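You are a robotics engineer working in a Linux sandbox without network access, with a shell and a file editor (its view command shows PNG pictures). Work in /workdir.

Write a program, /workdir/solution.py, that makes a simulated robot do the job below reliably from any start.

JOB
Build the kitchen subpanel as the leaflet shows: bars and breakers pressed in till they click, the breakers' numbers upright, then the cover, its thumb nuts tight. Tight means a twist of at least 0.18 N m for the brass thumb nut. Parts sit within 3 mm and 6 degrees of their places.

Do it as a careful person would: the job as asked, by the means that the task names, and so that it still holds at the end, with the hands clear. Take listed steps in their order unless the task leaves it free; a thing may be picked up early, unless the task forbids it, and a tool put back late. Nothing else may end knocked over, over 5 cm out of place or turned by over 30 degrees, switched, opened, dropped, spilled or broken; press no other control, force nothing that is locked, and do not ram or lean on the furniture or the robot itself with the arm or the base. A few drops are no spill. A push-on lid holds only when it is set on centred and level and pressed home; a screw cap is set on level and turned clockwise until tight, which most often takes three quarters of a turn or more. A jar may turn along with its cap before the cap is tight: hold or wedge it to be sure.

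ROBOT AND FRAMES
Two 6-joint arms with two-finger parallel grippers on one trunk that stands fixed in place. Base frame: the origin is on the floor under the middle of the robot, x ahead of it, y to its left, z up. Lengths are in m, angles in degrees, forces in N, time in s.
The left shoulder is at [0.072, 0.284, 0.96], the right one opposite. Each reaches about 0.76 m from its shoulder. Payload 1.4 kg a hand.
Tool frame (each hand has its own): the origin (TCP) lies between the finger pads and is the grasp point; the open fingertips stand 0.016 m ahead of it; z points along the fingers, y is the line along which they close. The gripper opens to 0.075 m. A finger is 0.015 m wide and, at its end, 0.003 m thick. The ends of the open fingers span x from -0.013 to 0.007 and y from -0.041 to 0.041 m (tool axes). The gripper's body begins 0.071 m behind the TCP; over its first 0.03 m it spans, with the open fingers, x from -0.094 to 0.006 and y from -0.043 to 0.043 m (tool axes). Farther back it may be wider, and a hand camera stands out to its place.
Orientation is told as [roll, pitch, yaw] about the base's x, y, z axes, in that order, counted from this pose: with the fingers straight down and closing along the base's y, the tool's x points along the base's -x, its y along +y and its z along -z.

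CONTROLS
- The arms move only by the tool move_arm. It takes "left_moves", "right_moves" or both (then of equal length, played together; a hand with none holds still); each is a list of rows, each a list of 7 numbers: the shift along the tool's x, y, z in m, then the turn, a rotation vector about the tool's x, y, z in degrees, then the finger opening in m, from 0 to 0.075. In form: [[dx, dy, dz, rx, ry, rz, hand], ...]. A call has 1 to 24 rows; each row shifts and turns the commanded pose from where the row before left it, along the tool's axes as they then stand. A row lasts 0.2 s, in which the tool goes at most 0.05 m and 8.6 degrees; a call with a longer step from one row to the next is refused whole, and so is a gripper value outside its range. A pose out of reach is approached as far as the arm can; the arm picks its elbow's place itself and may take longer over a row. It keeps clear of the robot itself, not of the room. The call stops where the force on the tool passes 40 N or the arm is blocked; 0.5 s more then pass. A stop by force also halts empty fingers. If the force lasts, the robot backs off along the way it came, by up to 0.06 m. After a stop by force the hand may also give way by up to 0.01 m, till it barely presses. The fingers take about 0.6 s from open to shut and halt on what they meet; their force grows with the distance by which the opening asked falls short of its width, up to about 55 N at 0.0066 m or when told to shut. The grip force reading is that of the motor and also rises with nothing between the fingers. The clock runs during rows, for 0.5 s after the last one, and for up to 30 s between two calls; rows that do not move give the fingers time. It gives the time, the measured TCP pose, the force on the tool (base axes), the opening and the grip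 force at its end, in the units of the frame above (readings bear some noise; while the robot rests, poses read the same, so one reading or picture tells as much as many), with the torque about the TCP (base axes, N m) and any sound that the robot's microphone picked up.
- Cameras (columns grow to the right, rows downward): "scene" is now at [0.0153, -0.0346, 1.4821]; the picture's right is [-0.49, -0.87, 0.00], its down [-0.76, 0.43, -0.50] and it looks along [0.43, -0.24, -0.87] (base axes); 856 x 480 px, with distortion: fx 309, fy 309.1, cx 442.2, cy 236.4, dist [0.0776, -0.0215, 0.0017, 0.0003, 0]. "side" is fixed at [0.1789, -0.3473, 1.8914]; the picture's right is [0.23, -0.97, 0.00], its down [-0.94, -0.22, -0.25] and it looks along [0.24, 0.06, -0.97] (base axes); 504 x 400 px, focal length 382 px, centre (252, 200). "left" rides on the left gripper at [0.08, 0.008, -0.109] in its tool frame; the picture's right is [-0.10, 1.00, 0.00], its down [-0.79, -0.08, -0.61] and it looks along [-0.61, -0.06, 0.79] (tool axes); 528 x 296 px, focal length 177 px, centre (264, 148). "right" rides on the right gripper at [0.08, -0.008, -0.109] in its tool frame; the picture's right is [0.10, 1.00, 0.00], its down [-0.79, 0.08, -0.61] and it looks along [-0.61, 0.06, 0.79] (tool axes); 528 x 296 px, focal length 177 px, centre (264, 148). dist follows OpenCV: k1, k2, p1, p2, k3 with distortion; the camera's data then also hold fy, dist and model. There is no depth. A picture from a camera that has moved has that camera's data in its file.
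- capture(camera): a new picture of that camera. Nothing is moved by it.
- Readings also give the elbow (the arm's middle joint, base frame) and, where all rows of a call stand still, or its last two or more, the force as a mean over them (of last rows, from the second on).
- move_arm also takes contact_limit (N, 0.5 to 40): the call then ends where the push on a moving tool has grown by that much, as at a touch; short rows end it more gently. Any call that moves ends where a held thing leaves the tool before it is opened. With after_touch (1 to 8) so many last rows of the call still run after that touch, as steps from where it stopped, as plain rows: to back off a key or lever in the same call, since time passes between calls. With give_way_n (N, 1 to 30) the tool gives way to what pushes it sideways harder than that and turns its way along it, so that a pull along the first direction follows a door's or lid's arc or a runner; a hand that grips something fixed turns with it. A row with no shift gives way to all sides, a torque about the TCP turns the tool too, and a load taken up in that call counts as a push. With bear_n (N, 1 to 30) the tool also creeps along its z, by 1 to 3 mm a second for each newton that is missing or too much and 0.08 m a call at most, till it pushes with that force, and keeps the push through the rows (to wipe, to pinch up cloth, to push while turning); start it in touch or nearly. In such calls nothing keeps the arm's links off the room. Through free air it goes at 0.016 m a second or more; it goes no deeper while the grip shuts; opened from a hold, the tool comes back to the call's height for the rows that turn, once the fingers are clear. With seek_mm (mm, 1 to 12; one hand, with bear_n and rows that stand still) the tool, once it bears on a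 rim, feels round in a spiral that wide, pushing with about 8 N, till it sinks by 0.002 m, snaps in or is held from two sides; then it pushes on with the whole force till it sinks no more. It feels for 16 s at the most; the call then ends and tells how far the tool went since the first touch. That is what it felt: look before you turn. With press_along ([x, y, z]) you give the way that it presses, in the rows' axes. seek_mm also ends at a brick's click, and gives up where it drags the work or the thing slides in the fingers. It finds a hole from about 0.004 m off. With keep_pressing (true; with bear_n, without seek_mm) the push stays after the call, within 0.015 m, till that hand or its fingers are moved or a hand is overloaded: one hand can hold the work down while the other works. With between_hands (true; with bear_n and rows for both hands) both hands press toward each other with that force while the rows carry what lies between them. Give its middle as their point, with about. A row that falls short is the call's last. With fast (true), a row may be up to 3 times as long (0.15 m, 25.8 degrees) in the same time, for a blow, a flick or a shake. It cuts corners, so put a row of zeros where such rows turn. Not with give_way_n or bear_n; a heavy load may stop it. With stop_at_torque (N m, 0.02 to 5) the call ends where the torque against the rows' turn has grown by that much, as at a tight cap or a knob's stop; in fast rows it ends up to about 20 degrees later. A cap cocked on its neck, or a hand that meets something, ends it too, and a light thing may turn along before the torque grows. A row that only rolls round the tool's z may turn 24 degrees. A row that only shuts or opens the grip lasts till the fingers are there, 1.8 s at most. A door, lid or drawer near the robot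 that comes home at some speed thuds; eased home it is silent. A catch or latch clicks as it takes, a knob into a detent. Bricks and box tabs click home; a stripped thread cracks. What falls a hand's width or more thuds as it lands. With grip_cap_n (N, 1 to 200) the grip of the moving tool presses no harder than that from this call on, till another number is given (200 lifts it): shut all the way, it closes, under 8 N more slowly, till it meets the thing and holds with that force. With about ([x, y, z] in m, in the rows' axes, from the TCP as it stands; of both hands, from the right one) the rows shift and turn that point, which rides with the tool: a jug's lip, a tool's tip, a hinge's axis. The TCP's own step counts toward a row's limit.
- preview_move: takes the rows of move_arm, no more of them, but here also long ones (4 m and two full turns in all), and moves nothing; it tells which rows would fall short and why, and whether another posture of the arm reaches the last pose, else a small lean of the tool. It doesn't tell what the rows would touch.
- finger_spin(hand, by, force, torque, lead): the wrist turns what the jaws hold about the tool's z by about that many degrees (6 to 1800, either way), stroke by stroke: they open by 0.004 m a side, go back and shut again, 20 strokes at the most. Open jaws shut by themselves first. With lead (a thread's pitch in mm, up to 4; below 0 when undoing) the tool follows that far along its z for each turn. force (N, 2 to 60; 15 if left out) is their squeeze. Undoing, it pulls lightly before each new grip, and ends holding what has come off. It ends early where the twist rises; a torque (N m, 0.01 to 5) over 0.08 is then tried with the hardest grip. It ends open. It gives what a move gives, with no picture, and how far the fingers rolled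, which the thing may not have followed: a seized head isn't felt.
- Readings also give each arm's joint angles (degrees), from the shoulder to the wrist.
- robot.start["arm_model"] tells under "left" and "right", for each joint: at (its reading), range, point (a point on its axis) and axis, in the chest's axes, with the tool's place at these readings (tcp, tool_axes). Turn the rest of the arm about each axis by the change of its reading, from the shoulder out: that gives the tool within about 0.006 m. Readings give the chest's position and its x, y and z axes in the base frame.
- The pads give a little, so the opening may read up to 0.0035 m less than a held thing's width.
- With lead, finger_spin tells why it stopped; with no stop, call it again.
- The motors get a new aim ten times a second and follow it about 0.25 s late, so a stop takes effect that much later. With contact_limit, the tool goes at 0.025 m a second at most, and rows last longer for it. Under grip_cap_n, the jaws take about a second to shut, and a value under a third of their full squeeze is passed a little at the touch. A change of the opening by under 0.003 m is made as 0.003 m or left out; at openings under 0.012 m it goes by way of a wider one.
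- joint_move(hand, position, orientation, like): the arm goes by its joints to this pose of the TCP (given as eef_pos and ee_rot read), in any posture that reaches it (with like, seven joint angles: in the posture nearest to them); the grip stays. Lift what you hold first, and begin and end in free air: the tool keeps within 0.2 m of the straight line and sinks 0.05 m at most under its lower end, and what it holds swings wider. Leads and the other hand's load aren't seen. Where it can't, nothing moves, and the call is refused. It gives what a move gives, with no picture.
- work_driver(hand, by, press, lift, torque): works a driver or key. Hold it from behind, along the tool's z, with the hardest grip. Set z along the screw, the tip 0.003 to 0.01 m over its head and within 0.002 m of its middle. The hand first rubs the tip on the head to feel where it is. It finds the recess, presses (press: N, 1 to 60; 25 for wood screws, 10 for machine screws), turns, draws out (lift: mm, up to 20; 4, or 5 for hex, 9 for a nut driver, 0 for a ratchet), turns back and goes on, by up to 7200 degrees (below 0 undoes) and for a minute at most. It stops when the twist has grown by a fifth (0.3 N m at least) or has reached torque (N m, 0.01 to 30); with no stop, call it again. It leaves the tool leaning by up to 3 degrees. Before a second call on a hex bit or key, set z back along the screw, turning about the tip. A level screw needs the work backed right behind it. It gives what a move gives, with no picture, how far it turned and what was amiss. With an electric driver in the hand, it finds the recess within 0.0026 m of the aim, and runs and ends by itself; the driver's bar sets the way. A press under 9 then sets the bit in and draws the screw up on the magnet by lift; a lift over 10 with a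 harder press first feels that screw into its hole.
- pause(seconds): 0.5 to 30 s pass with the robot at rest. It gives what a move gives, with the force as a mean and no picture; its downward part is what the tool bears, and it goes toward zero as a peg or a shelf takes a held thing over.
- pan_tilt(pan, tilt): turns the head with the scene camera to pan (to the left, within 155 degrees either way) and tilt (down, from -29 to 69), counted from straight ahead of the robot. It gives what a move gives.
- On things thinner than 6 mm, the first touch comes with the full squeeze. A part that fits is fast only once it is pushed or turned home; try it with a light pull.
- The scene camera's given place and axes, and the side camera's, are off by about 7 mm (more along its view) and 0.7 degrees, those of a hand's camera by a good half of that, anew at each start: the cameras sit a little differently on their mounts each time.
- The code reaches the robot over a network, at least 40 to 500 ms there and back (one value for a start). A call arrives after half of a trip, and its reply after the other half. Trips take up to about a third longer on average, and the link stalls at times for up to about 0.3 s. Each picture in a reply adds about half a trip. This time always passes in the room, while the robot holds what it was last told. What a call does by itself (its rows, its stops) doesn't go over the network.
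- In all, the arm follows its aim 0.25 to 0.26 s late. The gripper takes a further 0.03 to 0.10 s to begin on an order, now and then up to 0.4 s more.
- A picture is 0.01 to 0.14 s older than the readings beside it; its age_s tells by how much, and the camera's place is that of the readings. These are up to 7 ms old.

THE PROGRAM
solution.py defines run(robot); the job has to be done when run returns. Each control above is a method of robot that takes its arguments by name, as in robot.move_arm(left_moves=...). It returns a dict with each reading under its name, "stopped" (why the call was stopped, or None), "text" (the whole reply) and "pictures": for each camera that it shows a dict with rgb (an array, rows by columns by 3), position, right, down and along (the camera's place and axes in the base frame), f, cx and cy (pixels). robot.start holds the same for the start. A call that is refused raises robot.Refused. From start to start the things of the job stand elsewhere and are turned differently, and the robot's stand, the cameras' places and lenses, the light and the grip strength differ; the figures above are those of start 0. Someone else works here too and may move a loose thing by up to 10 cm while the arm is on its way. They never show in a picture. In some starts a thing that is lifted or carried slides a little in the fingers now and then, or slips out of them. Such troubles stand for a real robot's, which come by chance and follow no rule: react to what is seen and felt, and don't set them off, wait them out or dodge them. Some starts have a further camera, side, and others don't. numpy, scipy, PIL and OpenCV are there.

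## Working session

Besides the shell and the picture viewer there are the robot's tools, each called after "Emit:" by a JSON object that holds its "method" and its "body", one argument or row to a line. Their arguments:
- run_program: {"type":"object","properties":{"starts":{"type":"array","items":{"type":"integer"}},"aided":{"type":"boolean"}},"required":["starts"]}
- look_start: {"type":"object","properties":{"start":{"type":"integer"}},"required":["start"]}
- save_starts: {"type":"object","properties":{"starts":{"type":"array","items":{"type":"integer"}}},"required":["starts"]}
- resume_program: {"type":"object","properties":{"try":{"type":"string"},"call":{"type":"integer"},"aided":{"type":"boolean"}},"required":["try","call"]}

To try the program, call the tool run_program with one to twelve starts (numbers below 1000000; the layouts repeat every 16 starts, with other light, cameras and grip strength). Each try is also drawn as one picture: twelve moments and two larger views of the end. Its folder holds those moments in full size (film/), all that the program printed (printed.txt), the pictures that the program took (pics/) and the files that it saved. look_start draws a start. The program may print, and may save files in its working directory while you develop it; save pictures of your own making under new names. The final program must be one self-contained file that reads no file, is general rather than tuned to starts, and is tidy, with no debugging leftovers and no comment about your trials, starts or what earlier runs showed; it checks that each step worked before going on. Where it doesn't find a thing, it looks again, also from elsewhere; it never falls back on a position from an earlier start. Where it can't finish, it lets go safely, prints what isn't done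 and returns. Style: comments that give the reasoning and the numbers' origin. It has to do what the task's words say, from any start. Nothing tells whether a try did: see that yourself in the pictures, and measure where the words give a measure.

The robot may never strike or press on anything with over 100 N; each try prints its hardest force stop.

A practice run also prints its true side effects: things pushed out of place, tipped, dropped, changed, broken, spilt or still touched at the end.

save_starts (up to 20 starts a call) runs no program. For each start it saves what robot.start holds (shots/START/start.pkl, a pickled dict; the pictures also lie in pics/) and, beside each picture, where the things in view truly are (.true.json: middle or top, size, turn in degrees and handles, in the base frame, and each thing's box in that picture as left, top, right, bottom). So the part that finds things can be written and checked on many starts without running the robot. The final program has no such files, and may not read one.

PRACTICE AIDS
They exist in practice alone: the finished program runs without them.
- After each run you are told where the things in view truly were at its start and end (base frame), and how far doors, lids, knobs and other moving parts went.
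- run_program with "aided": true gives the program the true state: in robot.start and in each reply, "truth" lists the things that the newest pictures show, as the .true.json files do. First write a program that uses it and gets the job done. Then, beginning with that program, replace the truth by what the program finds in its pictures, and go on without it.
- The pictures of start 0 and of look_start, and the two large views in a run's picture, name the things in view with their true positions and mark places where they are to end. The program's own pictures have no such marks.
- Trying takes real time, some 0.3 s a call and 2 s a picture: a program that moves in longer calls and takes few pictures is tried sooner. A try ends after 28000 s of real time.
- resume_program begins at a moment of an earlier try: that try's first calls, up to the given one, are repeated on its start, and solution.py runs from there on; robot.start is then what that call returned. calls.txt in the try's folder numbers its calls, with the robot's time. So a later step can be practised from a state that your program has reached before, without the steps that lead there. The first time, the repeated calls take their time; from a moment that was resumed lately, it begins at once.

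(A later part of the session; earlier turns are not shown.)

```bash
cd /workdir; cat src/search.py
```

```text
from cell import *

BENCH_TOP = [block("bench", (1000 * BENCH_FRONT, 215), (-660, 600), (-1, 0))]
# The cartons are masked with 15 mm to spare: a yellow one's edge would pass for brass.
CLUTTER = FURNISHINGS + [(FURNISHINGS[-1][0] - 0.015, FURNISHINGS[-1][1] + 0.015)]
FAR = 9.0


def head_picture(cell, pan):
    for arm in cell.arms:
        cell.park(arm)
    cell.robot.pan_tilt(pan=float(pan), tilt=52)
    cam = Camera(cell.robot, "scene")
    for arm in cell.arms:
        joints = chain(arm.hand, arm.joints())
        links = np.concatenate([np.linspace(a[:3, 3], b[:3, 3], 5) for a, b in zip(joints, joints[1:])])
        cover_up(cam.hidden, cam, [([block("body", 60, 60, 60)], pose(p)) for p in links])
    return cam


def find_box(cell):
    """Finds the box by its copper and its edges. Its pose as the head camera gives it anchors all that follows."""
    look, rng = Look(BOX, "copper"), np.random.default_rng(0)
    for pan in (-5, -30, 20, -15, 10):
        cam = head_picture(cell, pan)
        P = cam.on_plane(np.stack(np.meshgrid(np.arange(cam.w), np.arange(cam.h)), -1), BENCH)
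        cam.free = FAR * (1 - cam.hidden) * (np.abs(P[..., 0] - 0.58) < 0.33) * (np.abs(P[..., 1]) < 0.75)
        # Wherever the robot stands, the strip 0.4 to 0.64 m ahead of it is mostly bare bench.
        weigh_colours(cam, bench_colour(cam.image[(np.abs(P[..., 0] - 0.52) < 0.12) & (np.abs(P[..., 1]) < 0.9)]))
        seeds = look.seeds([cam], [np.eye(4)], 12000, rng)
        seeds = seeds[seeds[:, 0, 0] > 0.85]
        if len(seeds):
            rough = look.climb([cam], seeds, rng)[0][0]
            root = diagonal(np.zeros((6, 0)), np.diag([0.008, 0.008, 0.004, 0.003, 0.003, 0.04]))
            fit = max((Fit(cam, [(BOX, pose(shift) @ rough)], [0], [0], root, BENCH)
                       for shift in ((0, 0, 0), (0, 0.012, 0), (0, -0.012, 0), (-0.008, 0, 0))), key=lambda f: f.share[0])
            if fit.share[0] > 0.45:
                T = fit.things[0][1]
                cell.box = pose((*T[:2, 3], BENCH), rot(2, logm(T[:3, :3])[2]))
                cam.T = cell.box @ inv(T) @ cam.T
                return cam
    return None


def head_view(cell, turn):
    """A picture from the head, turned by so many degrees from the box, with the camera's pose corrected by the box."""
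    cam = head_picture(cell, np.degrees(np.arctan2(cell.box[1, 3], cell.box[0, 3])) + turn)
    shapes, things = cell.scene()
    Fit(cam, shapes, [k for k, t in enumerate(things) if t is None or t.home], [], loose(0.005, 0.5), BENCH)
    return cam


def hand_view(cell, arm, target, eye):
    """A picture from a hand; target and eye are in the box's frame."""
    joints = cell.viewpoint(arm, apply(cell.box, target), apply(cell.box, eye))
    if joints is None:
        return []
    cell.travel(arm, joints)
    cam = arm.picture()
    cell.locate(arm, cam)
    return [cam]


def claim(cell, cam, *without):
    """Frees those pixels of a picture for the search that show bench top, or parts other than those known."""
    first = cam.bench is None
    if first:
        cam.bench = cover_up(np.zeros_like(cam.hidden), cam, [(BENCH_TOP, cell.box)]) * (1 - cam.hidden)
        cam.bench *= 1 - cover_up(np.zeros_like(cam.hidden), cam, [(CLUTTER + [block("steel", 103, 153, (0, RIM))], cell.box)])
    known = [([(lo - 0.002, hi + 0.002) for lo, hi, *_ in t.kind.blocks], t.T) for t in cell.things if t.T is not None and t not in without and t is not cell.held]
    cam.free, cam.explained = FAR * cam.bench * (1 - cover_up(np.zeros_like(cam.hidden), cam, known)), np.zeros_like(cam.hidden)
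    if first:
        # A picture with little bench in it goes by the last one of its camera that had enough.
        if np.count_nonzero(cam.free) > 6000:
            cell.bench_colours[cam.name] = bench_colour(cam.image[cam.free > 0])
        weigh_colours(cam, cell.bench_colours.get(cam.name, COLOURS[0, 0]))


def explain(cam, shapes, v, u):
    """For these pixels: the depth of the scene of known things, and the odds of the paint that it has there."""
    depth, paint, up, _ = cast(cam.T[:3, 3], cam.rays(np.c_[u, v]), shapes, BENCH)
    # Bench in deep shade looks like a side of it.
    return depth, np.maximum(cam.odds[v, u, 2 * paint + (up < 0.5)], np.where(paint == 0, cam.odds[v, u, 1], -100)) / 100


def claim_all(cell, cam, thing):
    """Frees for the search also what lies in or on the box and the known things."""
    claim(cell, cam, thing)
    shapes = [s for s, t in zip(*cell.scene()) if t is not thing]
    empty = np.zeros_like(cam.hidden)
    mask = cover_up(empty.copy(), cam, [(BENCH_TOP, cell.box)]) * (1 - cover_up(empty, cam, [(CLUTTER, cell.box)])) * (1 - cam.hidden)
    for v, u in np.array_split(np.array(np.nonzero(mask)), 24, 1):
        depth, odds = explain(cam, shapes, v, u)
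        cam.free[v, u], cam.explained[v, u] = depth + 0.002, np.maximum(odds, 0)
    # The known things' outlines are uncertain by a pixel.
    cam.explained = cv2.dilate(cam.explained, np.ones((2, 2)))


def detect(cell, cams, thing, near=None, within=0.15, askew=False):
    """The best-supported poses for a thing, the best first: resting on the bench, or with askew tilted and up to 8 cm higher."""
    # Only a fall leaves a thing in one of its dear ways to rest.
    look, rests, rng = look_of(thing.name), thing.kind.rests[thing.strayed | (thing.kind.fees < 1)], np.random.default_rng(0)
    for cam in cams:
        (claim_all if askew else claim)(cell, cam, thing)
    if askew:
        tilts = Rotation.from_rotvec(rng.normal(size=(3000, 3)) * rng.uniform(0, 0.5, (3000, 1))).as_matrix()
        rests = pose(rng.uniform(0, 0.08, (3000, 1)) * (0, 0, 1), tilts) @ rng.choice(rests, 3000)
    seeds = look.seeds(cams, rests, 15000 if askew else 3000, rng)
    if "nut" in thing.name:
        # How a flat nut is turned makes no odds; this way its many turns don't crowd out the other ways to lie.
        flat = np.abs(seeds[:, 2, 2]) > 0.999
        seeds[flat, :3, :3] = rot(1, np.pi * (seeds[flat, 2, 2] < 0))
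    if near is not None:
        seeds = seeds[np.linalg.norm(apply(seeds, look.middle[None])[:, 0] - near, axis=1) < within]
    # No thing stands inside another: its core, 8 mm in from each face, has to be clear of them all.
    core = look.middle + np.maximum(thing.kind.size / 2 - 0.008, 0) * (np.indices((3, 3, 3)).reshape(3, -1).T - 1)
    seeds = seeds[clearance(apply(seeds, core), np.zeros(len(core)), cell.solids(thing)[1:]) > -0.008 * askew]
    if near is None:
        for name, middle in cell.phantoms:
            seeds = seeds[(name != thing.name) | (np.linalg.norm(apply(seeds, look.middle[None])[:, 0] - middle, axis=1) > 0.025)]
    if not len(seeds):
        return []
    poses, scores, agreements = look.climb(cams, seeds, rng)
    for keep in (24, 6) if askew else ():
        seeds = np.concatenate([poses, seeds])
        poses, scores, agreements = look.climb(cams, seeds, rng, keep, (0, 0, 0))
    return list(poses[(agreements > (0.1 if askew else 0.2)) & (scores > 0.6 * scores[0])])


def weigh_poses(cell, arm, cam, thing, poses):
    """Draws the scene pixel by pixel with the thing at each pose.

    Returns per pose: by how much it beats the scene without the thing, per pixel of it, and the number of those pixels."""
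    mask = cover_up(np.zeros_like(cam.hidden), cam, [([(thing.shape.low, thing.shape.high)], T) for T in poses]) * (1 - cam.hidden)
    step = int(mask.sum() / 4000) + 1
    v, u = np.argwhere(mask)[::step].T
    behind, without = explain(cam, [s for s, t in zip(*cell.scene(cam, arm)) if t is not thing], v, u)
    rows = []
    for T in poses:
        dist, paint, up, which = cast(cam.T[:3, 3], cam.rays(np.c_[u, v]), [(thing.shape, T)], BENCH)
        front = (which == 0) & (dist < behind)
        rows.append((step * (cam.odds[v, u, 2 * paint + (up < 0.5)] / 100 - without)[front].sum(), step * front.sum()))
    return np.array(rows, float).T


def judge(cell, arm, cam, thing, poses, shift=0.004, turn=4, colours=1.0):
    """Fits a thing's edges to a picture from each of the poses.

    Returns the fitted poses, their merits (the colours weighted so), and whether both colours and edges bear each out."""
    old, found, shares = thing.T, [], np.zeros(len(poses))
    for k, thing.T in enumerate(poses):
        shares[k] = cell.refit(arm, cam, thing, shift, turn, 0 if thing.resting else turn + 1).share.max()
        found.append(thing.T)
    thing.T = old
    gains, areas = weigh_poses(cell, arm, cam, thing, found)
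    cell.last_judge = gains / (areas + 1), areas, shares  #dev
    # A bar has so many edges that up to half of them find a match in a wrong pose.
    least = [0.56 if "bar" in thing.name and not thing.kind.resting(T) else 0.3 for T in found]
    borne = (areas > 150) & (shares > least) & (gains / (areas + 1) + 2 * shares > 1.1)
    return np.array(found), colours * gains / (areas.max() + 1) + shares, borne


def alight(cell, cam, thing, T):
    """The nearest pose along the line of sight at which a thing at T comes to touch: one picture hardly tells its distance."""
    ray, depths = apply(T, thing.kind.middle) - cam.T[:3, 3], np.arange(-0.04, 0.04, 0.0015)
    poses, points, solids = pose(np.outer(depths, ray / np.linalg.norm(ray))) @ T, thing.shape.points[::3], cell.solids(thing)
    # A breaker's foot has a slot for its blade.
    solids[1] = [b for b in box_blocks() if "breaker" not in thing.name or PAINTS[b[2]] != "copper"], cell.box
    free = clearance(apply(poses, points), np.zeros(len(points)), solids, 0.003) > -0.0012
    touches = np.nonzero(free[:-1] & ~free[1:])[0]
    return poses[touches[np.abs(depths[touches]).argmin()]] if len(touches) else T


def grope(cell, arm, cam, thing, poses):
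    """The pose, near the given ones, of a thing that may lie askew; None if the picture bears none out."""
    def turned(T, axis, angles):
        middle = apply(T, thing.kind.middle)
        return [pose(middle, expm(rad(angle) * axis)) @ pose(-middle) @ T for angle in angles]

    T, long, best = poses[0], thing.kind.size.argmax(), (-np.inf,)
    # Most often it has rolled over, or slid along its length.
    for rolls, turns, slides in (((30, -30, 65, -65), (), (9, -9)), ((20, -20, 55, -55), (12, -12), ()), ((15, -15), (8, -8), (10, -10))):
        poses = [*poses, *turned(T, T[:3, long], rolls), *turned(T, np.eye(3)[2], turns), *[pose(s * T[:3, long] / 1000) @ T for s in slides]]
        found, merits, borne = judge(cell, arm, cam, thing, [T] + [alight(cell, cam, thing, T) for T in poses], 0.004, 6, 0.25)
        order = np.argsort(-merits)
        best = max(best, (merits[order[0]], found[order[0]], borne[order[0]]), key=lambda option: option[0])
        T, poses = best[1], found[order[:3]]
    note("grope", thing.name, "%.2f" % best[0], best[2], fmt(six(inv(cell.box) @ T), 0), truly(cell, thing, T))  #dev
    show(cell, cam, [T], thing)  #dev
    return T if best[2] else None


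def examine_askew(cell, arm, cam, thing):
    """Sets the pose of a thing that may lie askew by a close picture. Returns whether it is there."""
    T = grope(cell, arm, cam, thing, [thing.T] + detect(cell, [cam], thing, thing.middle, 0.04, True)[:4])
    thing.T = thing.T if T is None else T
    return T is not None


def lookalikes(thing, poses, cam):
    """The poses and those that colours hardly tell from them: a breaker's or fallen nut's ends swapped, a lying bar rolled over."""
    kind, eye, found = thing.kind, cam.T[:3, 3], list(poses)
    for T in poses:
        if "breaker" in thing.name:
            found.append(T @ pose(R=rot(2, np.pi)))
        elif "nut" in thing.name and thing.strayed:
            found.append(T @ pose(kind.middle, rot(0, np.pi)) @ pose(-kind.middle))
        elif "bar" in thing.name and kind.resting(T) and kind.rest(T) < 3:
            # Each shows its upper face at the same place in the picture.
            ray = apply(T, kind.middle) * (1, 1, 2) - (0, 0, BENCH) - eye
            for rest in kind.rests[:3]:
                top = eye + ray * (BENCH + 2 * apply(rest, kind.middle)[2] - eye[2]) / ray[2]
                found.append(pose((*top[:2], BENCH), rot(2, np.arctan2(-T[0, 1], T[1, 1]))) @ rest)
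    found, distinct = np.array(found), []
    middles = apply(found, kind.middle[None])[:, 0]
    for k, T in enumerate(found):
        if not (kind.alike(found[distinct], T) & (np.linalg.norm(middles[distinct] - middles[k], axis=1) < 0.004)).any():
            distinct.append(k)
    return found[distinct]


def decide(thing, poses, merits):
    """The number of the best pose. One view may not show which way a thing lies, so what earlier ones showed counts too."""
    merits = merits + (0 if thing.T is None else thing.lead * thing.kind.alike(poses, thing.T))
    merits -= 0.05 * (thing.kind.fees[thing.kind.rest(poses)] > 1)
    best = merits.argmax()
    thing.lead = min(merits[best] - merits[~thing.kind.alike(poses, poses[best])].max(initial=-9), 0.1 if thing.T is None else 0.25)
    return best


def examine(cell, arm, cam, thing, reach=0.02):
    """Sets a thing's pose by a close picture, seeking it within this reach. Returns whether it is there."""
    if not thing.resting and examine_askew(cell, arm, cam, thing):
        return True
    poses = lookalikes(thing, [thing.T] + detect(cell, [cam], thing, thing.middle, reach)[:4], cam)
    poses, merits, borne = judge(cell, arm, cam, thing, poses)
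    k = decide(thing, poses, merits)
    note("examine", thing.name, *[fmt(v, 2) for v in cell.last_judge[::2]], fmt(cell.last_judge[1][k], 0), k, borne[k], fmt(six(inv(thing.T) @ poses[k]), 0), "lead %.2f" % thing.lead)  #dev
    show(cell, cam, [poses[k]], thing)  #dev
    thing.T = poses[k] if borne[k] else thing.T
    return borne[k]


def confirm(cell, cams, thing, poses):
    """The best of the poses at the first place where one of the three pictures that show most of it bears that out; or None."""
    while poses:
        middles = apply(np.array(poses), thing.kind.middle[None])[:, 0]
        near = np.linalg.norm(middles - middles[0], axis=1) < 0.03
        shown = np.array([look_of(thing.name).score([cam], poses[0][None])[1][0] for cam in cams])
        rivals = lookalikes(thing, np.array(poses)[near], cams[shown.argmax()])
        verdicts = [judge(cell, None, cams[k], thing, rivals) for k in np.argsort(-shown)[:3] if shown[k]]
        best = decide(thing, rivals, sum((merits for _, merits, _ in verdicts), np.zeros(len(rivals))))
        for found, _, borne in verdicts:
            if borne[best]:
                return found[best]
        if not thing.kind.resting(poses[0]) and (T := grope(cell, None, cams[shown.argmax()], thing, rivals)) is not None:
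            return T
        poses = list(np.array(poses)[~near])
    return None


def refit_held(cell, arm, cam):
    """Finds the held thing's pose in the fingers. Returns the share of its edges that were found.

    Between flat pads it stays within a millimetre or two of where it was gripped, unless its weight has drawn it down."""
    thing, rng, tool = cell.held, np.random.default_rng(0), cam.T @ inv(arm.mount)
    shapes, things = cell.scene(cam, arm)
    k, gripped = things.index(thing), tool @ inv(cell.anchor)
    claim(cell, cam)
    cam.free = FAR * (1 - cam.hidden)
    downs = np.linspace(cell.down, -tool[2, :3], 9) * (1, 0, 1)
    downs /= np.linalg.norm(downs, axis=1, keepdims=True)
    shifts = (rot(1, rng.normal(size=1500) * 0.1) @ rng.choice(downs, 1500)[..., None])[..., 0] * rng.uniform(0.005, 0.035, (1500, 1))
    slides = tool @ pose(PAD + shifts, rot(1, rng.normal(size=1500) * 0.05)) @ pose(-PAD) @ inv(cell.anchor)
    # A bar's screws repeat every 10 mm, so it may have been gripped that far from where it seemed to be.
    firm = [gripped @ pose((0, y, 0)) for y in (0, 0.01, -0.01)[:3 if "bar" in thing.name and abs(cell.anchor[1, 1]) < 0.5 else 1]]
    starts = firm + [tool @ inv(cell.grasp)] * cell.slid + list(foremost(slides, look_of(thing.name).score([cam], slides)[0], 3, 0.006))
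    poses, shares, doubts = [], [], []
    for n, T in enumerate(starts):
        grasp, shapes[k] = inv(T) @ tool, (thing.shape, T)
        # Blur makes a thing look nearer or farther, so along the line of sight a picture hardly outweighs the pose at the grip.
        ray = (cam.T[:3, 3] - apply(T, thing.kind.middle)) @ T[:3, :3]
        slide = 0.0016 * (np.eye(3) - 0.5 * np.outer(ray, ray) / (ray @ ray)) if n < len(firm) else 0.003 * np.eye(3)
        turn = grasp[:3, :3] * rad([0.7, 3, 0.7])
        root = np.block([[slide @ grasp[:3, :3] * (1, 0.25, 1), np.cross(apply(grasp, PAD), turn.T).T], [np.zeros((3, 3)), turn]])
        fit = Fit(cam, shapes, [k], [k], diagonal(np.zeros((6, 0)), root), BENCH)
        moved = inv(tool) @ fit.things[k][1] @ cell.anchor
        shift = (apply(moved, PAD) - PAD) * (1, 0, 1)
        along = (downs @ shift).max()
        doubt = 2 * logm(moved[:3, :3])[1] ** 2
        if n < len(firm):
            doubt += 0.08 * bool(n) + 0.02 * (np.linalg.solve(root, fit.x[6:])[:3] ** 2).sum()
        else:
            doubt += 0.15 if along > 0.003 and np.sqrt(shift @ shift - along ** 2 + 1e-12) < 0.002 + 0.2 * along else np.inf
        poses.append(fit.things[k][1]), shares.append(fit.share[k]), doubts.append(doubt)
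    gains, areas = weigh_poses(cell, arm, cam, thing, poses)
    best = (gains / (areas.max() + 1) + shares - doubts).argmax()
    cell.last_held = (gains / (areas.max() + 1), np.array(shares), np.array(doubts), [inv(tool) @ T for T in poses], best)  #dev
    cell.grasp, cell.slid = inv(poses[best]) @ tool, int(best >= len(firm))
    if not cell.slid:
        cell.anchor = inv(firm[best]) @ tool
    return shares[best]


def survey_views(cell):
    """Pictures of the whole bench, in sets, each from other places than the one before."""
    left, right = cell.arms
    for shift in (0, 0.06, -0.05):
        cams = [head_view(cell, -18 + 250 * shift)]
        for arm, spots in ((left, ((0.14, 0.05), (-0.17, 0))), (right, ((0.14, -0.1), (0.08, -0.33), (-0.12, -0.42), (-0.16, -0.2)))):
            for x, y in spots:
                cams += hand_view(cell, arm, (x, y + shift, 0), (x - 0.03, y + 2 * shift, 0.26))
        yield cams


def find_missing(cell, cams, guess=False):
    """Looks in the pictures for each thing whose pose isn't known. One that has strayed may also lie askew or in the box.

    With guess, the likeliest pose will do where the pictures bear none out."""
    for thing in cell.things:
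        if thing.T is None:
            poses = detect(cell, cams, thing)[:4]
            T = confirm(cell, cams, thing, poses)
            if T is None and thing.strayed:
                askew = detect(cell, cams, thing, askew=True)[:4]
                T, poses = confirm(cell, cams, thing, askew), poses + askew
            if thing.strayed or T is None: note("find", thing.name, T is not None, len(poses), fmt(six(inv(cell.box) @ (poses[0] if T is None else T)), 0) if poses else "")  #dev
            thing.T = poses[0] if T is None and guess and poses else T
            for cam in cams[-1:] if thing.strayed and thing.T is not None else (): show(cell, cam, [thing.T], thing)  #dev
    return all(thing.T is not None for thing in cell.things)


def survey(cell, cams=()):
    """Looks over the bench till all things are found."""
    cams = list(cams)
    for k, more in enumerate(survey_views(cell)):
        cams = cams[-12:] + more
        if find_missing(cell, cams, k > 0):
            break


def look_again(cell, arm, thing, centre):
    """Finds a thing that is not where it was: first from above that place, then over the whole bench."""
    thing.T, thing.strayed, cams, (x, y, _) = None, True, [], apply(inv(cell.box), centre)
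    for dx, dy in ((-0.03, 0), (-0.08, 0.1), (-0.08, -0.1)):
        cams += hand_view(cell, arm, (x, y, 0), (x + dx, y + dy, 0.27))
    find_missing(cell, cams)
    if thing.T is None:
        survey(cell, cams)
```

```bash
cd /workdir; cat src/cell.py src/room.py; cat build.py; cat src/head.txt; cat cfg.json; cat sol_main.py
```

```text
from colours import *
from devlog import *  #dev


class Thing:
    """A part: its pose T (None: not known), and whether it is fitted."""

    def __init__(self, name, T=None):
        self.name, self.T, self.home = name, T, False
        self.lead = 0.0  # by how much the pictures so far favour this way to lie over the next best
        self.strayed, self.pulled = False, 0  # whether it has been lost, and how often it has been dragged
        self.pressed, self.turned = 0, 0  # how often it has been pressed again, and by how many degrees screwed down
        self.mishaps = 0.0  # per grasp: how much went wrong with it or one like it

    kind = property(lambda self: KINDS[self.name])
    shape = property(lambda self: self.kind.shape)
    middle = property(lambda self: apply(self.T, self.kind.middle))
    resting = property(lambda self: self.kind.resting(self.T))

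    def blame(self, g, amount):
        """Makes grasp number g dearer, and those within some 30 degrees and 2 cm of it."""
        tools = self.kind.tools[:, :3] / (1, 1, 1, 0.03)
        self.mishaps = self.mishaps + amount * np.exp(-2 * ((tools - tools[g]) ** 2).sum((1, 2)))


def planar(T, shift, turn, tip=0.0):
    """Prior spread (columns of a twist in T's axes) of a thing that rests on a level face."""
    R = T[:3, :3].T
    return np.block([[R * (shift, shift, tip * 0.03), np.zeros((3, 3))], [np.zeros((3, 3)), R * (tip, tip, turn)]])


def diagonal(*roots):
    return scipy.linalg.block_diag(*roots)


def loose(shift, turn):
    return np.diag([shift] * 3 + [rad(turn)] * 3)


class Cell:
    """The robot, what is known of the bench, and the moves and looks that all steps are made of."""

    def __init__(self, robot):
        self.robot, self.box, self.things, self.bench_colours = Listener(robot), None, [], {}
        self.arms = [Arm(self.robot, "left"), Arm(self.robot, "right")]
        # The thing in a hand, and the tool's pose in that thing's frame: as last seen, and as it was gripped.
        self.held = self.grasp = self.anchor = None
        self.down, self.slid = None, False  # the way its weight pulled when it was lifted (tool axes), and whether it followed
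        self.arm, self.origin = self.arms[0], None  # the arm that moved last, and where it took the thing
        self.phantoms = []  # where a closer look showed that a thing is not

    foot = property(lambda self: inv(self.grasp)[:3, 3])
    clicked = property(lambda self: [t for t in self.things if t.home and t.name.endswith(("bar", "breaker"))])

    def solids(self, *without):
        top = [block("bench", (1000 * BENCH_FRONT, 250), 950, (-50, 0))]
        return [(top, self.box), (BOX_SOLID, self.box), (TRUNK, np.eye(4))] + [([b], self.box) for b in FURNISHINGS] + [
            (t.kind.blocks, t.T) for t in self.things if t.T is not None and t is not self.held and t not in without]

    def balls(self, arm):
        balls = hand_balls(arm.width)
        if self.held and arm.load:
            load = apply(inv(self.grasp), lattice(self.held.shape.low, self.held.shape.high, 0.025))
            balls = np.r_[balls, np.c_[load, np.zeros(len(load))]]
        return balls

    def park(self, arm):
        goal = rad([65 if arm.hand == "left" else -65, -10, 10, -8, 0, 0])
        if np.abs(arm.joints() - goal).max() > rad(10):
            if self.box is None:
                arm.follow([np.r_[arm.joints()[0], goal[1:]], goal])
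            else:
                self.travel(arm, goal)

    def travel(self, arm, goal, vias=()):
        """Goes to these joint angles by way of the others, with the other arm out of the way."""
        if abs(goal[0] - rad(65 if arm.hand == "left" else -65)) > 1e-9:
            self.park(self.arms[1 - self.arms.index(arm)])
        self.arm, arm.fix = arm, np.eye(4)
        marks = [arm.joints(), *vias, goal]
        legs = [route(arm, start, end, self.solids(), self.balls(arm)) for start, end in zip(marks, marks[1:])]
        if None not in legs:
            arm.follow(sum(legs, []))
        elif vias:
            self.travel(arm, goal)
        else:
            raise Setback("no clear way for the arm")

    def viewpoint(self, arm, target, eye, roll=None, room=0.029):
        """Joint angles that bring the camera near the eye point, with the target above the fingers in its picture."""
        rng = np.random.default_rng(0)
        eyes = eye + rng.normal(size=(6000, 3)) * rng.uniform(0, 0.12, (6000, 1))
        sight = target - eyes
        sight /= np.linalg.norm(sight, axis=1, keepdims=True)
        right = np.cross(rng.normal(size=sight.shape), sight)
        right /= np.linalg.norm(right, axis=1, keepdims=True)
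        T = pose(eyes, np.stack([right, np.cross(sight, right), sight], -1) @ rot(0, rad(-21))) @ inv(arm.mount)
        joints, spare = arm.solve(T)
        cost = np.linalg.norm(eyes - eye, axis=1) + 0.03 * strain(joints, spare) + 0.01 * np.abs(joints[:, 4])
        cost += 0.01 * np.abs(joints[:, 5]) if roll is None else 0.05 * np.abs(joints[:, 5] - roll)
        order = np.argsort(cost)[:min(300, np.isfinite(cost).sum())]
        balls = self.balls(arm)
        clear = order[clearance(apply(T[order], balls[:, :3]), balls[:, 3], self.solids() + self.unseen()) > room]
        return joints[clear[0]] if len(clear) else None

    def unseen(self):
        """Till all things are found, the whole bench counts as covered to the height of the tallest."""
        known = self.things and all(t.T is not None for t in self.things)
        return [] if known else [([block("bench", 250, 950, (0, 105))], self.box)]

    def scene(self, cam=None, arm=None):
        """All placed things as (shape, pose), the box first, and the Things that go with them."""
        if self.held and arm:
            self.held.T = cam.T @ inv(arm.mount) @ inv(self.grasp)
        placed = [t for t in self.things if t.T is not None and (arm or t is not self.held)]
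        return [(BOX, self.box)] + [(t.shape, t.T) for t in placed], [None] + placed

    def locate(self, arm, cam, shift=0.003, turn=0.5):
        """Corrects the camera's pose by the box and what is fixed in it, if enough of that shows."""
        shapes, things = self.scene(cam, arm)
        guess, fixed = cam.T, [k for k, t in enumerate(things) if t is None or t.home]
        # The cover's holes leave it a millimetre or two of play on the studs.
        cover = [k for k in fixed[1:] if things[k].name == "cover"]
        fit = Fit(cam, shapes, fixed, cover, diagonal(loose(shift, turn), *[planar(self.box, 0.0012, rad(0.3)) for _ in cover]), BENCH)
        self.last_locate = (fit.count, max(fit.share[0], fit.borne), fit.x * 1e3, fit.share[0], fit.borne)  #dev
        if fit.count < 150 or max(fit.share[0], fit.borne) < 0.4:
            cam.T = guess
            return None
        arm.learn(cam.T, fit.spread[:6, :6])
        arm.believe(cam.T)
        return fit

    def calibrate(self, arm):
        """Four views of the box from different postures give the camera's mount and the joints' offsets."""
        side, views = 1 if arm.hand == "left" else -1, []
        for dx, dy, height, roll in ((-0.15, 0.1, 0.32, 0), (-0.05, 0.15, 0.27, 70), (-0.2, 0, 0.24, -60), (0, 0.05, 0.29, 0)):
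            joints = self.viewpoint(arm, apply(self.box, (0, 0, 0.03)), apply(self.box, (dx, side * dy, height)), side * rad(roll))
            if joints is not None:
                self.travel(arm, joints)
                views.append((arm.picture(), arm.read, arm.play))
        arm.mount = true_mount(arm.hand, [v[0] for v in views], arm.width)
        for k, (cam, arm.read, arm.play) in enumerate(views):
            arm.fix = np.eye(4)
            cam.T = arm.tool() @ arm.mount
            hide_gripper(cam, arm.mount, arm.width)
            self.locate(arm, cam, *((0.015, 2.5) if k == 0 else (0.007, 1.2)))
        return [v[0] for v in views]

    def refit(self, arm, cam, thing, shift=0.004, turn=4, tip=0.0):
        """Refines the pose of a resting thing in a picture. Returns the share of its edges that were found."""
        shapes, things = self.scene(cam, arm)
        k = things.index(thing)
        fit = Fit(cam, shapes, [k], [k], diagonal(np.zeros((6, 0)), planar(thing.T, shift, rad(turn), rad(tip))), BENCH)
        thing.T = fit.things[k][1]
        return fit
from arm import *

BENCH = 0.73
# The place on a pad that grips: the middle of its last 10 mm.
PAD = np.array([-0.001, 0, 0.011])
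# What stands round the box on the bench, as keep-out volumes in the box's frame: the shelf with its leaflets and posts,
# the bottle, the tap, the cartons.
FURNISHINGS = [block("bench", (200, 450), 950, (88, 450)), block("bench", (200, 250), (-265, -220), (0, 90)),
               block("bench", (200, 250), (355, 400), (0, 90)), block("bench", (-80, -40), (-520, -480), (0, 74)),
               block("bench", (-100, 20), (-700, -580), (0, 20)), block("bench", (-70, 160), (-670, -610), (0, 175)),
               block("bench", (-170, 85), (465, 530), (0, 28))]
BENCH_FRONT = -0.245
# The robot's own platform and mast, in the base frame, with the centimetre that it keeps away from them.
TRUNK = [block("bench", (-200, 175), 430, (0, 950)), block("bench", (-100, 50), 50, (950, 1600))]
BOX_SOLID = frame("steel", 100, 150, (0, RIM), 3) + [block("steel", 80, 135, (0, 27.5))] + [
    b for x, y in STUDS for b in (block("steel", (x - 15, x + 15), (y - 15, y + 15), (RIM - 2, RIM)), disc("tin", x, y, 3, (RIM, STUD_TIP)))]


def gripper_balls():
    """Balls that fill the shut gripper: x, y, z, radius (tool frame), and the share of the opening by which each moves."""
    balls = []
    for z in np.array([14.6, 11, 7, 1, -7, -16, -27, -40, -53]) / 1000:
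        x1, thick = (np.interp(-z, -FINGER[:, 0], FINGER[:, k]) for k in (2, 3))
        # What a finger touches things with is its convex hull, whose back edge runs straight from tip to root.
        x0, r = np.interp(-z, (-0.016, 0.052), (-0.006, -0.092)), thick / 2
        for side in (-1, 1):
            xs = np.linspace(x0 + 1.4 * r, x1 - r, int((x1 - x0 - thick) / max(0.009, 1.7 * r)) + 2)
            balls += [(x, side * r, z, r, side / 2) for x in xs]
            balls += [(x0 + 0.004, side * y, z, 0.0025, side / 2) for y in (0.0025, thick - 0.0025) if r > 0.004]
    # The body, its motor, the wrist and the camera on its stick, each with 3 mm to spare: they are placed less exactly.
    balls += [(x, y, -0.086, 0.019, 0) for x in (-0.079, -0.056, -0.032, -0.009) for y in (-0.028, 0, 0.028)]
    balls += [(x, y, z, 0.007, 0) for x in (-0.091, 0.003) for y in (-0.041, 0.041) for z in (-0.074, -0.098)]
    balls += [(-CRANK, 0, -0.125, 0.04, 0), (-CRANK, 0, -HAND, 0.043, 0), (0.08, 0, -0.112, 0.025, 0),
              (0.048, 0, -0.12, 0.018, 0), (0.015, 0, -0.12, 0.018, 0)]
    return np.array(balls)


GRIPPER = gripper_balls()


def hand_balls(opening):
    """The gripper's balls (x, y, z, radius) at this opening, or at each of several."""
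    return GRIPPER[:, :4] + np.multiply.outer(opening, GRIPPER[:, 4:] * (0, 1, 0, 0))


def hand_gap(T, opening, solids):
    """The least gap between the gripper and the solids, for each of the tool poses."""
    return clearance(apply(T, hand_balls(opening)[..., :3]), GRIPPER[:, 3], solids)


def up(T, height):
    return pose((0, 0, height)) @ T


def back(T, distance):
    return T @ pose((0, 0, -distance))


def lattice(low, high, step):
    """Points that fill a block, its faces included, at most a step apart."""
    return np.stack(np.meshgrid(*[np.linspace(a, b, int((b - a) / step) + 2) for a, b in zip(low, high)]), -1).reshape(-1, 3)


def clearance(P, radii, solids, most=0.03):
    """Per row of P (rows, balls, 3): the least gap between its balls and the solids, given as (blocks, pose)."""
    flat, r = P.reshape(-1, 3).astype(np.float32), np.tile(radii.astype(np.float32), len(P))
    gap = np.full(len(flat), most, np.float32)
    x, y, z = (np.ascontiguousarray(flat[:, k]) for k in range(3))
    sole, wide = z - r - most, radii.max() + most
    for blocks, T in solids:
        lo, hi = np.array([b[0] for b in blocks]), np.array([b[1] for b in blocks])
        mid, half = apply(T, (lo.min(0) + hi.max(0)) / 2), np.abs(T[:3, :3]) @ (hi.max(0) - lo.min(0)) / 2
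        near = np.nonzero((sole < mid[2] + half[2]) & (np.abs(y - np.float32(mid[1])) < half[1] + wide))[0]
        near = near[np.abs(x[near] - mid[0]) < half[0] + r[near] + most]
        if len(near):
            Q = apply(inv(T), flat[near]).T.astype(np.float32)
            least = gap[near] + r[near]
            for a, b in zip(lo.astype(np.float32), hi.astype(np.float32)):
                d = np.maximum(a[:, None] - Q, Q - b[:, None])
                least = np.minimum(least, np.sqrt((np.maximum(d, 0) ** 2).sum(0)) + np.minimum(d.max(0), 0))
            gap[near] = least - r[near]
    return gap.reshape(P.shape[:2]).min(1)


def link_balls(arm, joints):
    """Centres of balls of 0.04 m round the forearm and the wrist's first link."""
    frames = chain(arm.hand, joints)
    elbow, knuckle, wrist = (frames[k][..., :3, 3] + arm.bias[6:] for k in (2, 3, 4))
    return np.stack([elbow, (elbow + knuckle) / 2, (elbow + 3 * knuckle) / 4, knuckle, (knuckle + wrist) / 2], -2)


def strain(joints, spare, care=1.0):
    """A cost for postures near a joint's end or at full stretch; infinite where the arm can't work with that much care."""
    margin = np.minimum(joints - LOW, HIGH - joints).min(-1)
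    cost = np.maximum(1 - margin / rad(15), 0) ** 2 + 2 * np.maximum(1 - spare / 0.045, 0) ** 2 + 8 * np.maximum(1 - spare / 0.016, 0) ** 2
    return np.where((margin > care * rad(4)) & (spare > care * 0.005) & (np.abs(joints[..., 0]) < rad(80)), cost, np.inf)


def route(arm, start, goal, solids, balls):
    """Joint waypoints from the start to the goal that keep the balls (tool frame) and the links clear, or None."""
    def survey_way(way):
        """Along joint angles: the gaps, and how far the balls have gone."""
        P = apply(arm.place(way), balls[:, :3])
        gap = np.minimum(clearance(P, balls[:, 3], solids), clearance(link_balls(arm, way), np.full(5, 0.04), solids))
        return gap, np.r_[0, np.cumsum(np.linalg.norm(np.diff(P, axis=0), axis=2).max(1))]

    def brink(way):
        """The cost of carrying a thing where it would tumble off the bench: it tumbles about as far as it falls."""
        P = apply(inv(solids[0][1]) @ arm.place(way), PAD[None])[:, 0]
        peril = np.clip((BENCH_FRONT + 0.04 + 0.7 * P[1:, 2] - P[1:, 0]) / 0.12, 0, 1) * (arm.load > 0)
        return 40 * peril @ np.linalg.norm(np.diff(P, axis=0), axis=1)

    def toll(gap, wanted, least):
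        """25 mm of room are wanted, since the arm trails its command; near its ends a way may be as tight as they are."""
        return 200 * np.maximum(np.minimum(wanted, 0.025) - gap, 0) + 2000 * np.maximum(min(least, 0.008) - 0.001 - gap, 0)

    def exits(q):
        """Straight ways out from a posture, each with its least cost: up, towards or from the arm's base, back along the fingers."""
        T, inward, lengths = arm.place(q), -np.array([np.cos(q[0]), np.sin(q[0]), 0]), np.arange(0, 0.26, 0.0125)
        found = [(0.0, 0.0, [q])]
        for way in (np.array([0, 0, 1]), inward + (0, 0, 1), inward + (0, 0, 0.2), -T[:3, 2], *[(0, 0, 1) - inward] * bool(arm.load)):
            poses = pose(np.outer(lengths, way / np.linalg.norm(way))) @ T
            # The way is drawn in where it is beyond the reach, and the hand tilts where the wrist ends.
            for _ in range(3):
                poses = pose(np.outer(np.maximum(np.minimum(0.02, lengths / 4) - arm.solve(poses)[1], 0), inward)) @ poses
            joints = np.clip(arm.solve(poses)[0], np.minimum(LOW + rad(4), q), np.maximum(HIGH - rad(4), q))
            gap, gone = survey_way(joints)
            tolls = np.maximum.accumulate(toll(gap, gap[0] + 0.2 * gone, gap[0]))
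            found += [(5 * gone[k] + tolls[k], 5 * gone[k], list(joints[:k + 1:2])) for k in (2, 4, 6, 10, 14, 20)]
        return found

    outs, ins, best = exits(start), exits(goal), (np.inf, None)
    pairs = [(max(a[0] + b[1], a[1] + b[0]), a[1] + b[1], a[2] + b[2][::-1]) for a in outs for b in ins]
    for k, (least, length, marks) in enumerate(sorted(pairs, key=lambda pair: pair[0])):
        # The longer the search has gone on, the less is asked of the way.
        if least + 0.1 + (k / 150) ** 2 >= best[0]:
            break
        way = np.concatenate([np.linspace(p, q, int(np.abs(q - p).max() / 0.03) + 2) for p, q in zip(marks, marks[1:])])
        if least + (risk := brink(way)) < best[0] - 0.1:
            gap, gone = survey_way(way)
            cost = length + risk + toll(gap, np.minimum(gap[0] + 0.2 * gone, gap[-1] + 0.2 * (gone[-1] - gone)), min(gap[0], gap[-1])).max()
            if cost < best[0] and gap.min() > min(gap[0], gap[-1], 0) - 0.003:
                best = cost, marks[1:]
    return best[1]
"""Builds the single-file solution from src/."""
import re,sys
ORDER='kin cam shapes edges hand parts arm room grips colours cell search plan work'.split()
out=[open('src/head.txt').read().rstrip()]
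for m in ORDER:
    L=[l for l in open(f'src/{m}.py').read().split('\n') if not l.endswith('#dev') and not re.match(r'from (%s) import \*'%'|'.join(ORDER),l)]
    out.append('\n'.join(L).strip('\n'))
s=out[0]+'\n'+'\n\n\n'.join(out[1:])+'\n'
open(sys.argv[1] if len(sys.argv)>1 else 'solution.py','w').write(s);compile(s,'s','exec');print(len(s.split('\n')),'lines')
"""Builds the kitchen subpanel as the leaflet shows."""
{"seats":[0,1,2,3,4,5,6,7,8,9,10,11,12,13,14,15,16],"stop":2,"minutes":140}
import sys,os,pickle,traceback
os.environ['OPENBLAS_NUM_THREADS']='1'
sys.path[:0]=['/workdir/src','/workdir']
from work import *
from tap import Tap
import json
def run(robot):
    cv2.setNumThreads(1)
    cfg=json.load(open('/workdir/cfg.json'))
    D.robot=robot=Tap(robot);robot.limit=cfg.get('minutes',999)*60
    try:
        if robot.start['t']>0: C=restore(robot,*cfg['resume'])
        else:
            C=Cell(robot);begin(C)
            note('missing',[t.name for t in C.things if t.T is None])
        bad=0;todo=list(next((v for x,y,v in cfg.get('special',[]) if np.hypot(C.box[0,3]-x,C.box[1,3]-y)<.022),cfg['seats']))
        for _ in range(24):
            left=[k for k in todo if any(np.allclose(S,C.box@LEAFLET[k][1]) for _,S in open_seats(C))]
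            if not left or left[0]==12 and bad: break
            k=left[0];name,S=LEAFLET[k]
            if not install(C,name,C.box@S):
                note(k,name,'FAILED',loud=True);bad+=1;todo.remove(k)
                if C.held: stand_down(C)
                if bad>=cfg.get('stop',1) or k==12: break
        stand_down(C);note('end',bad,'latched',C.robot.latched,loud=True)
    except TimeoutError: note('TIME',loud=True)
    except Exception: note(traceback.format_exc()[-600:],loud=True)
    save(C,'end')
```

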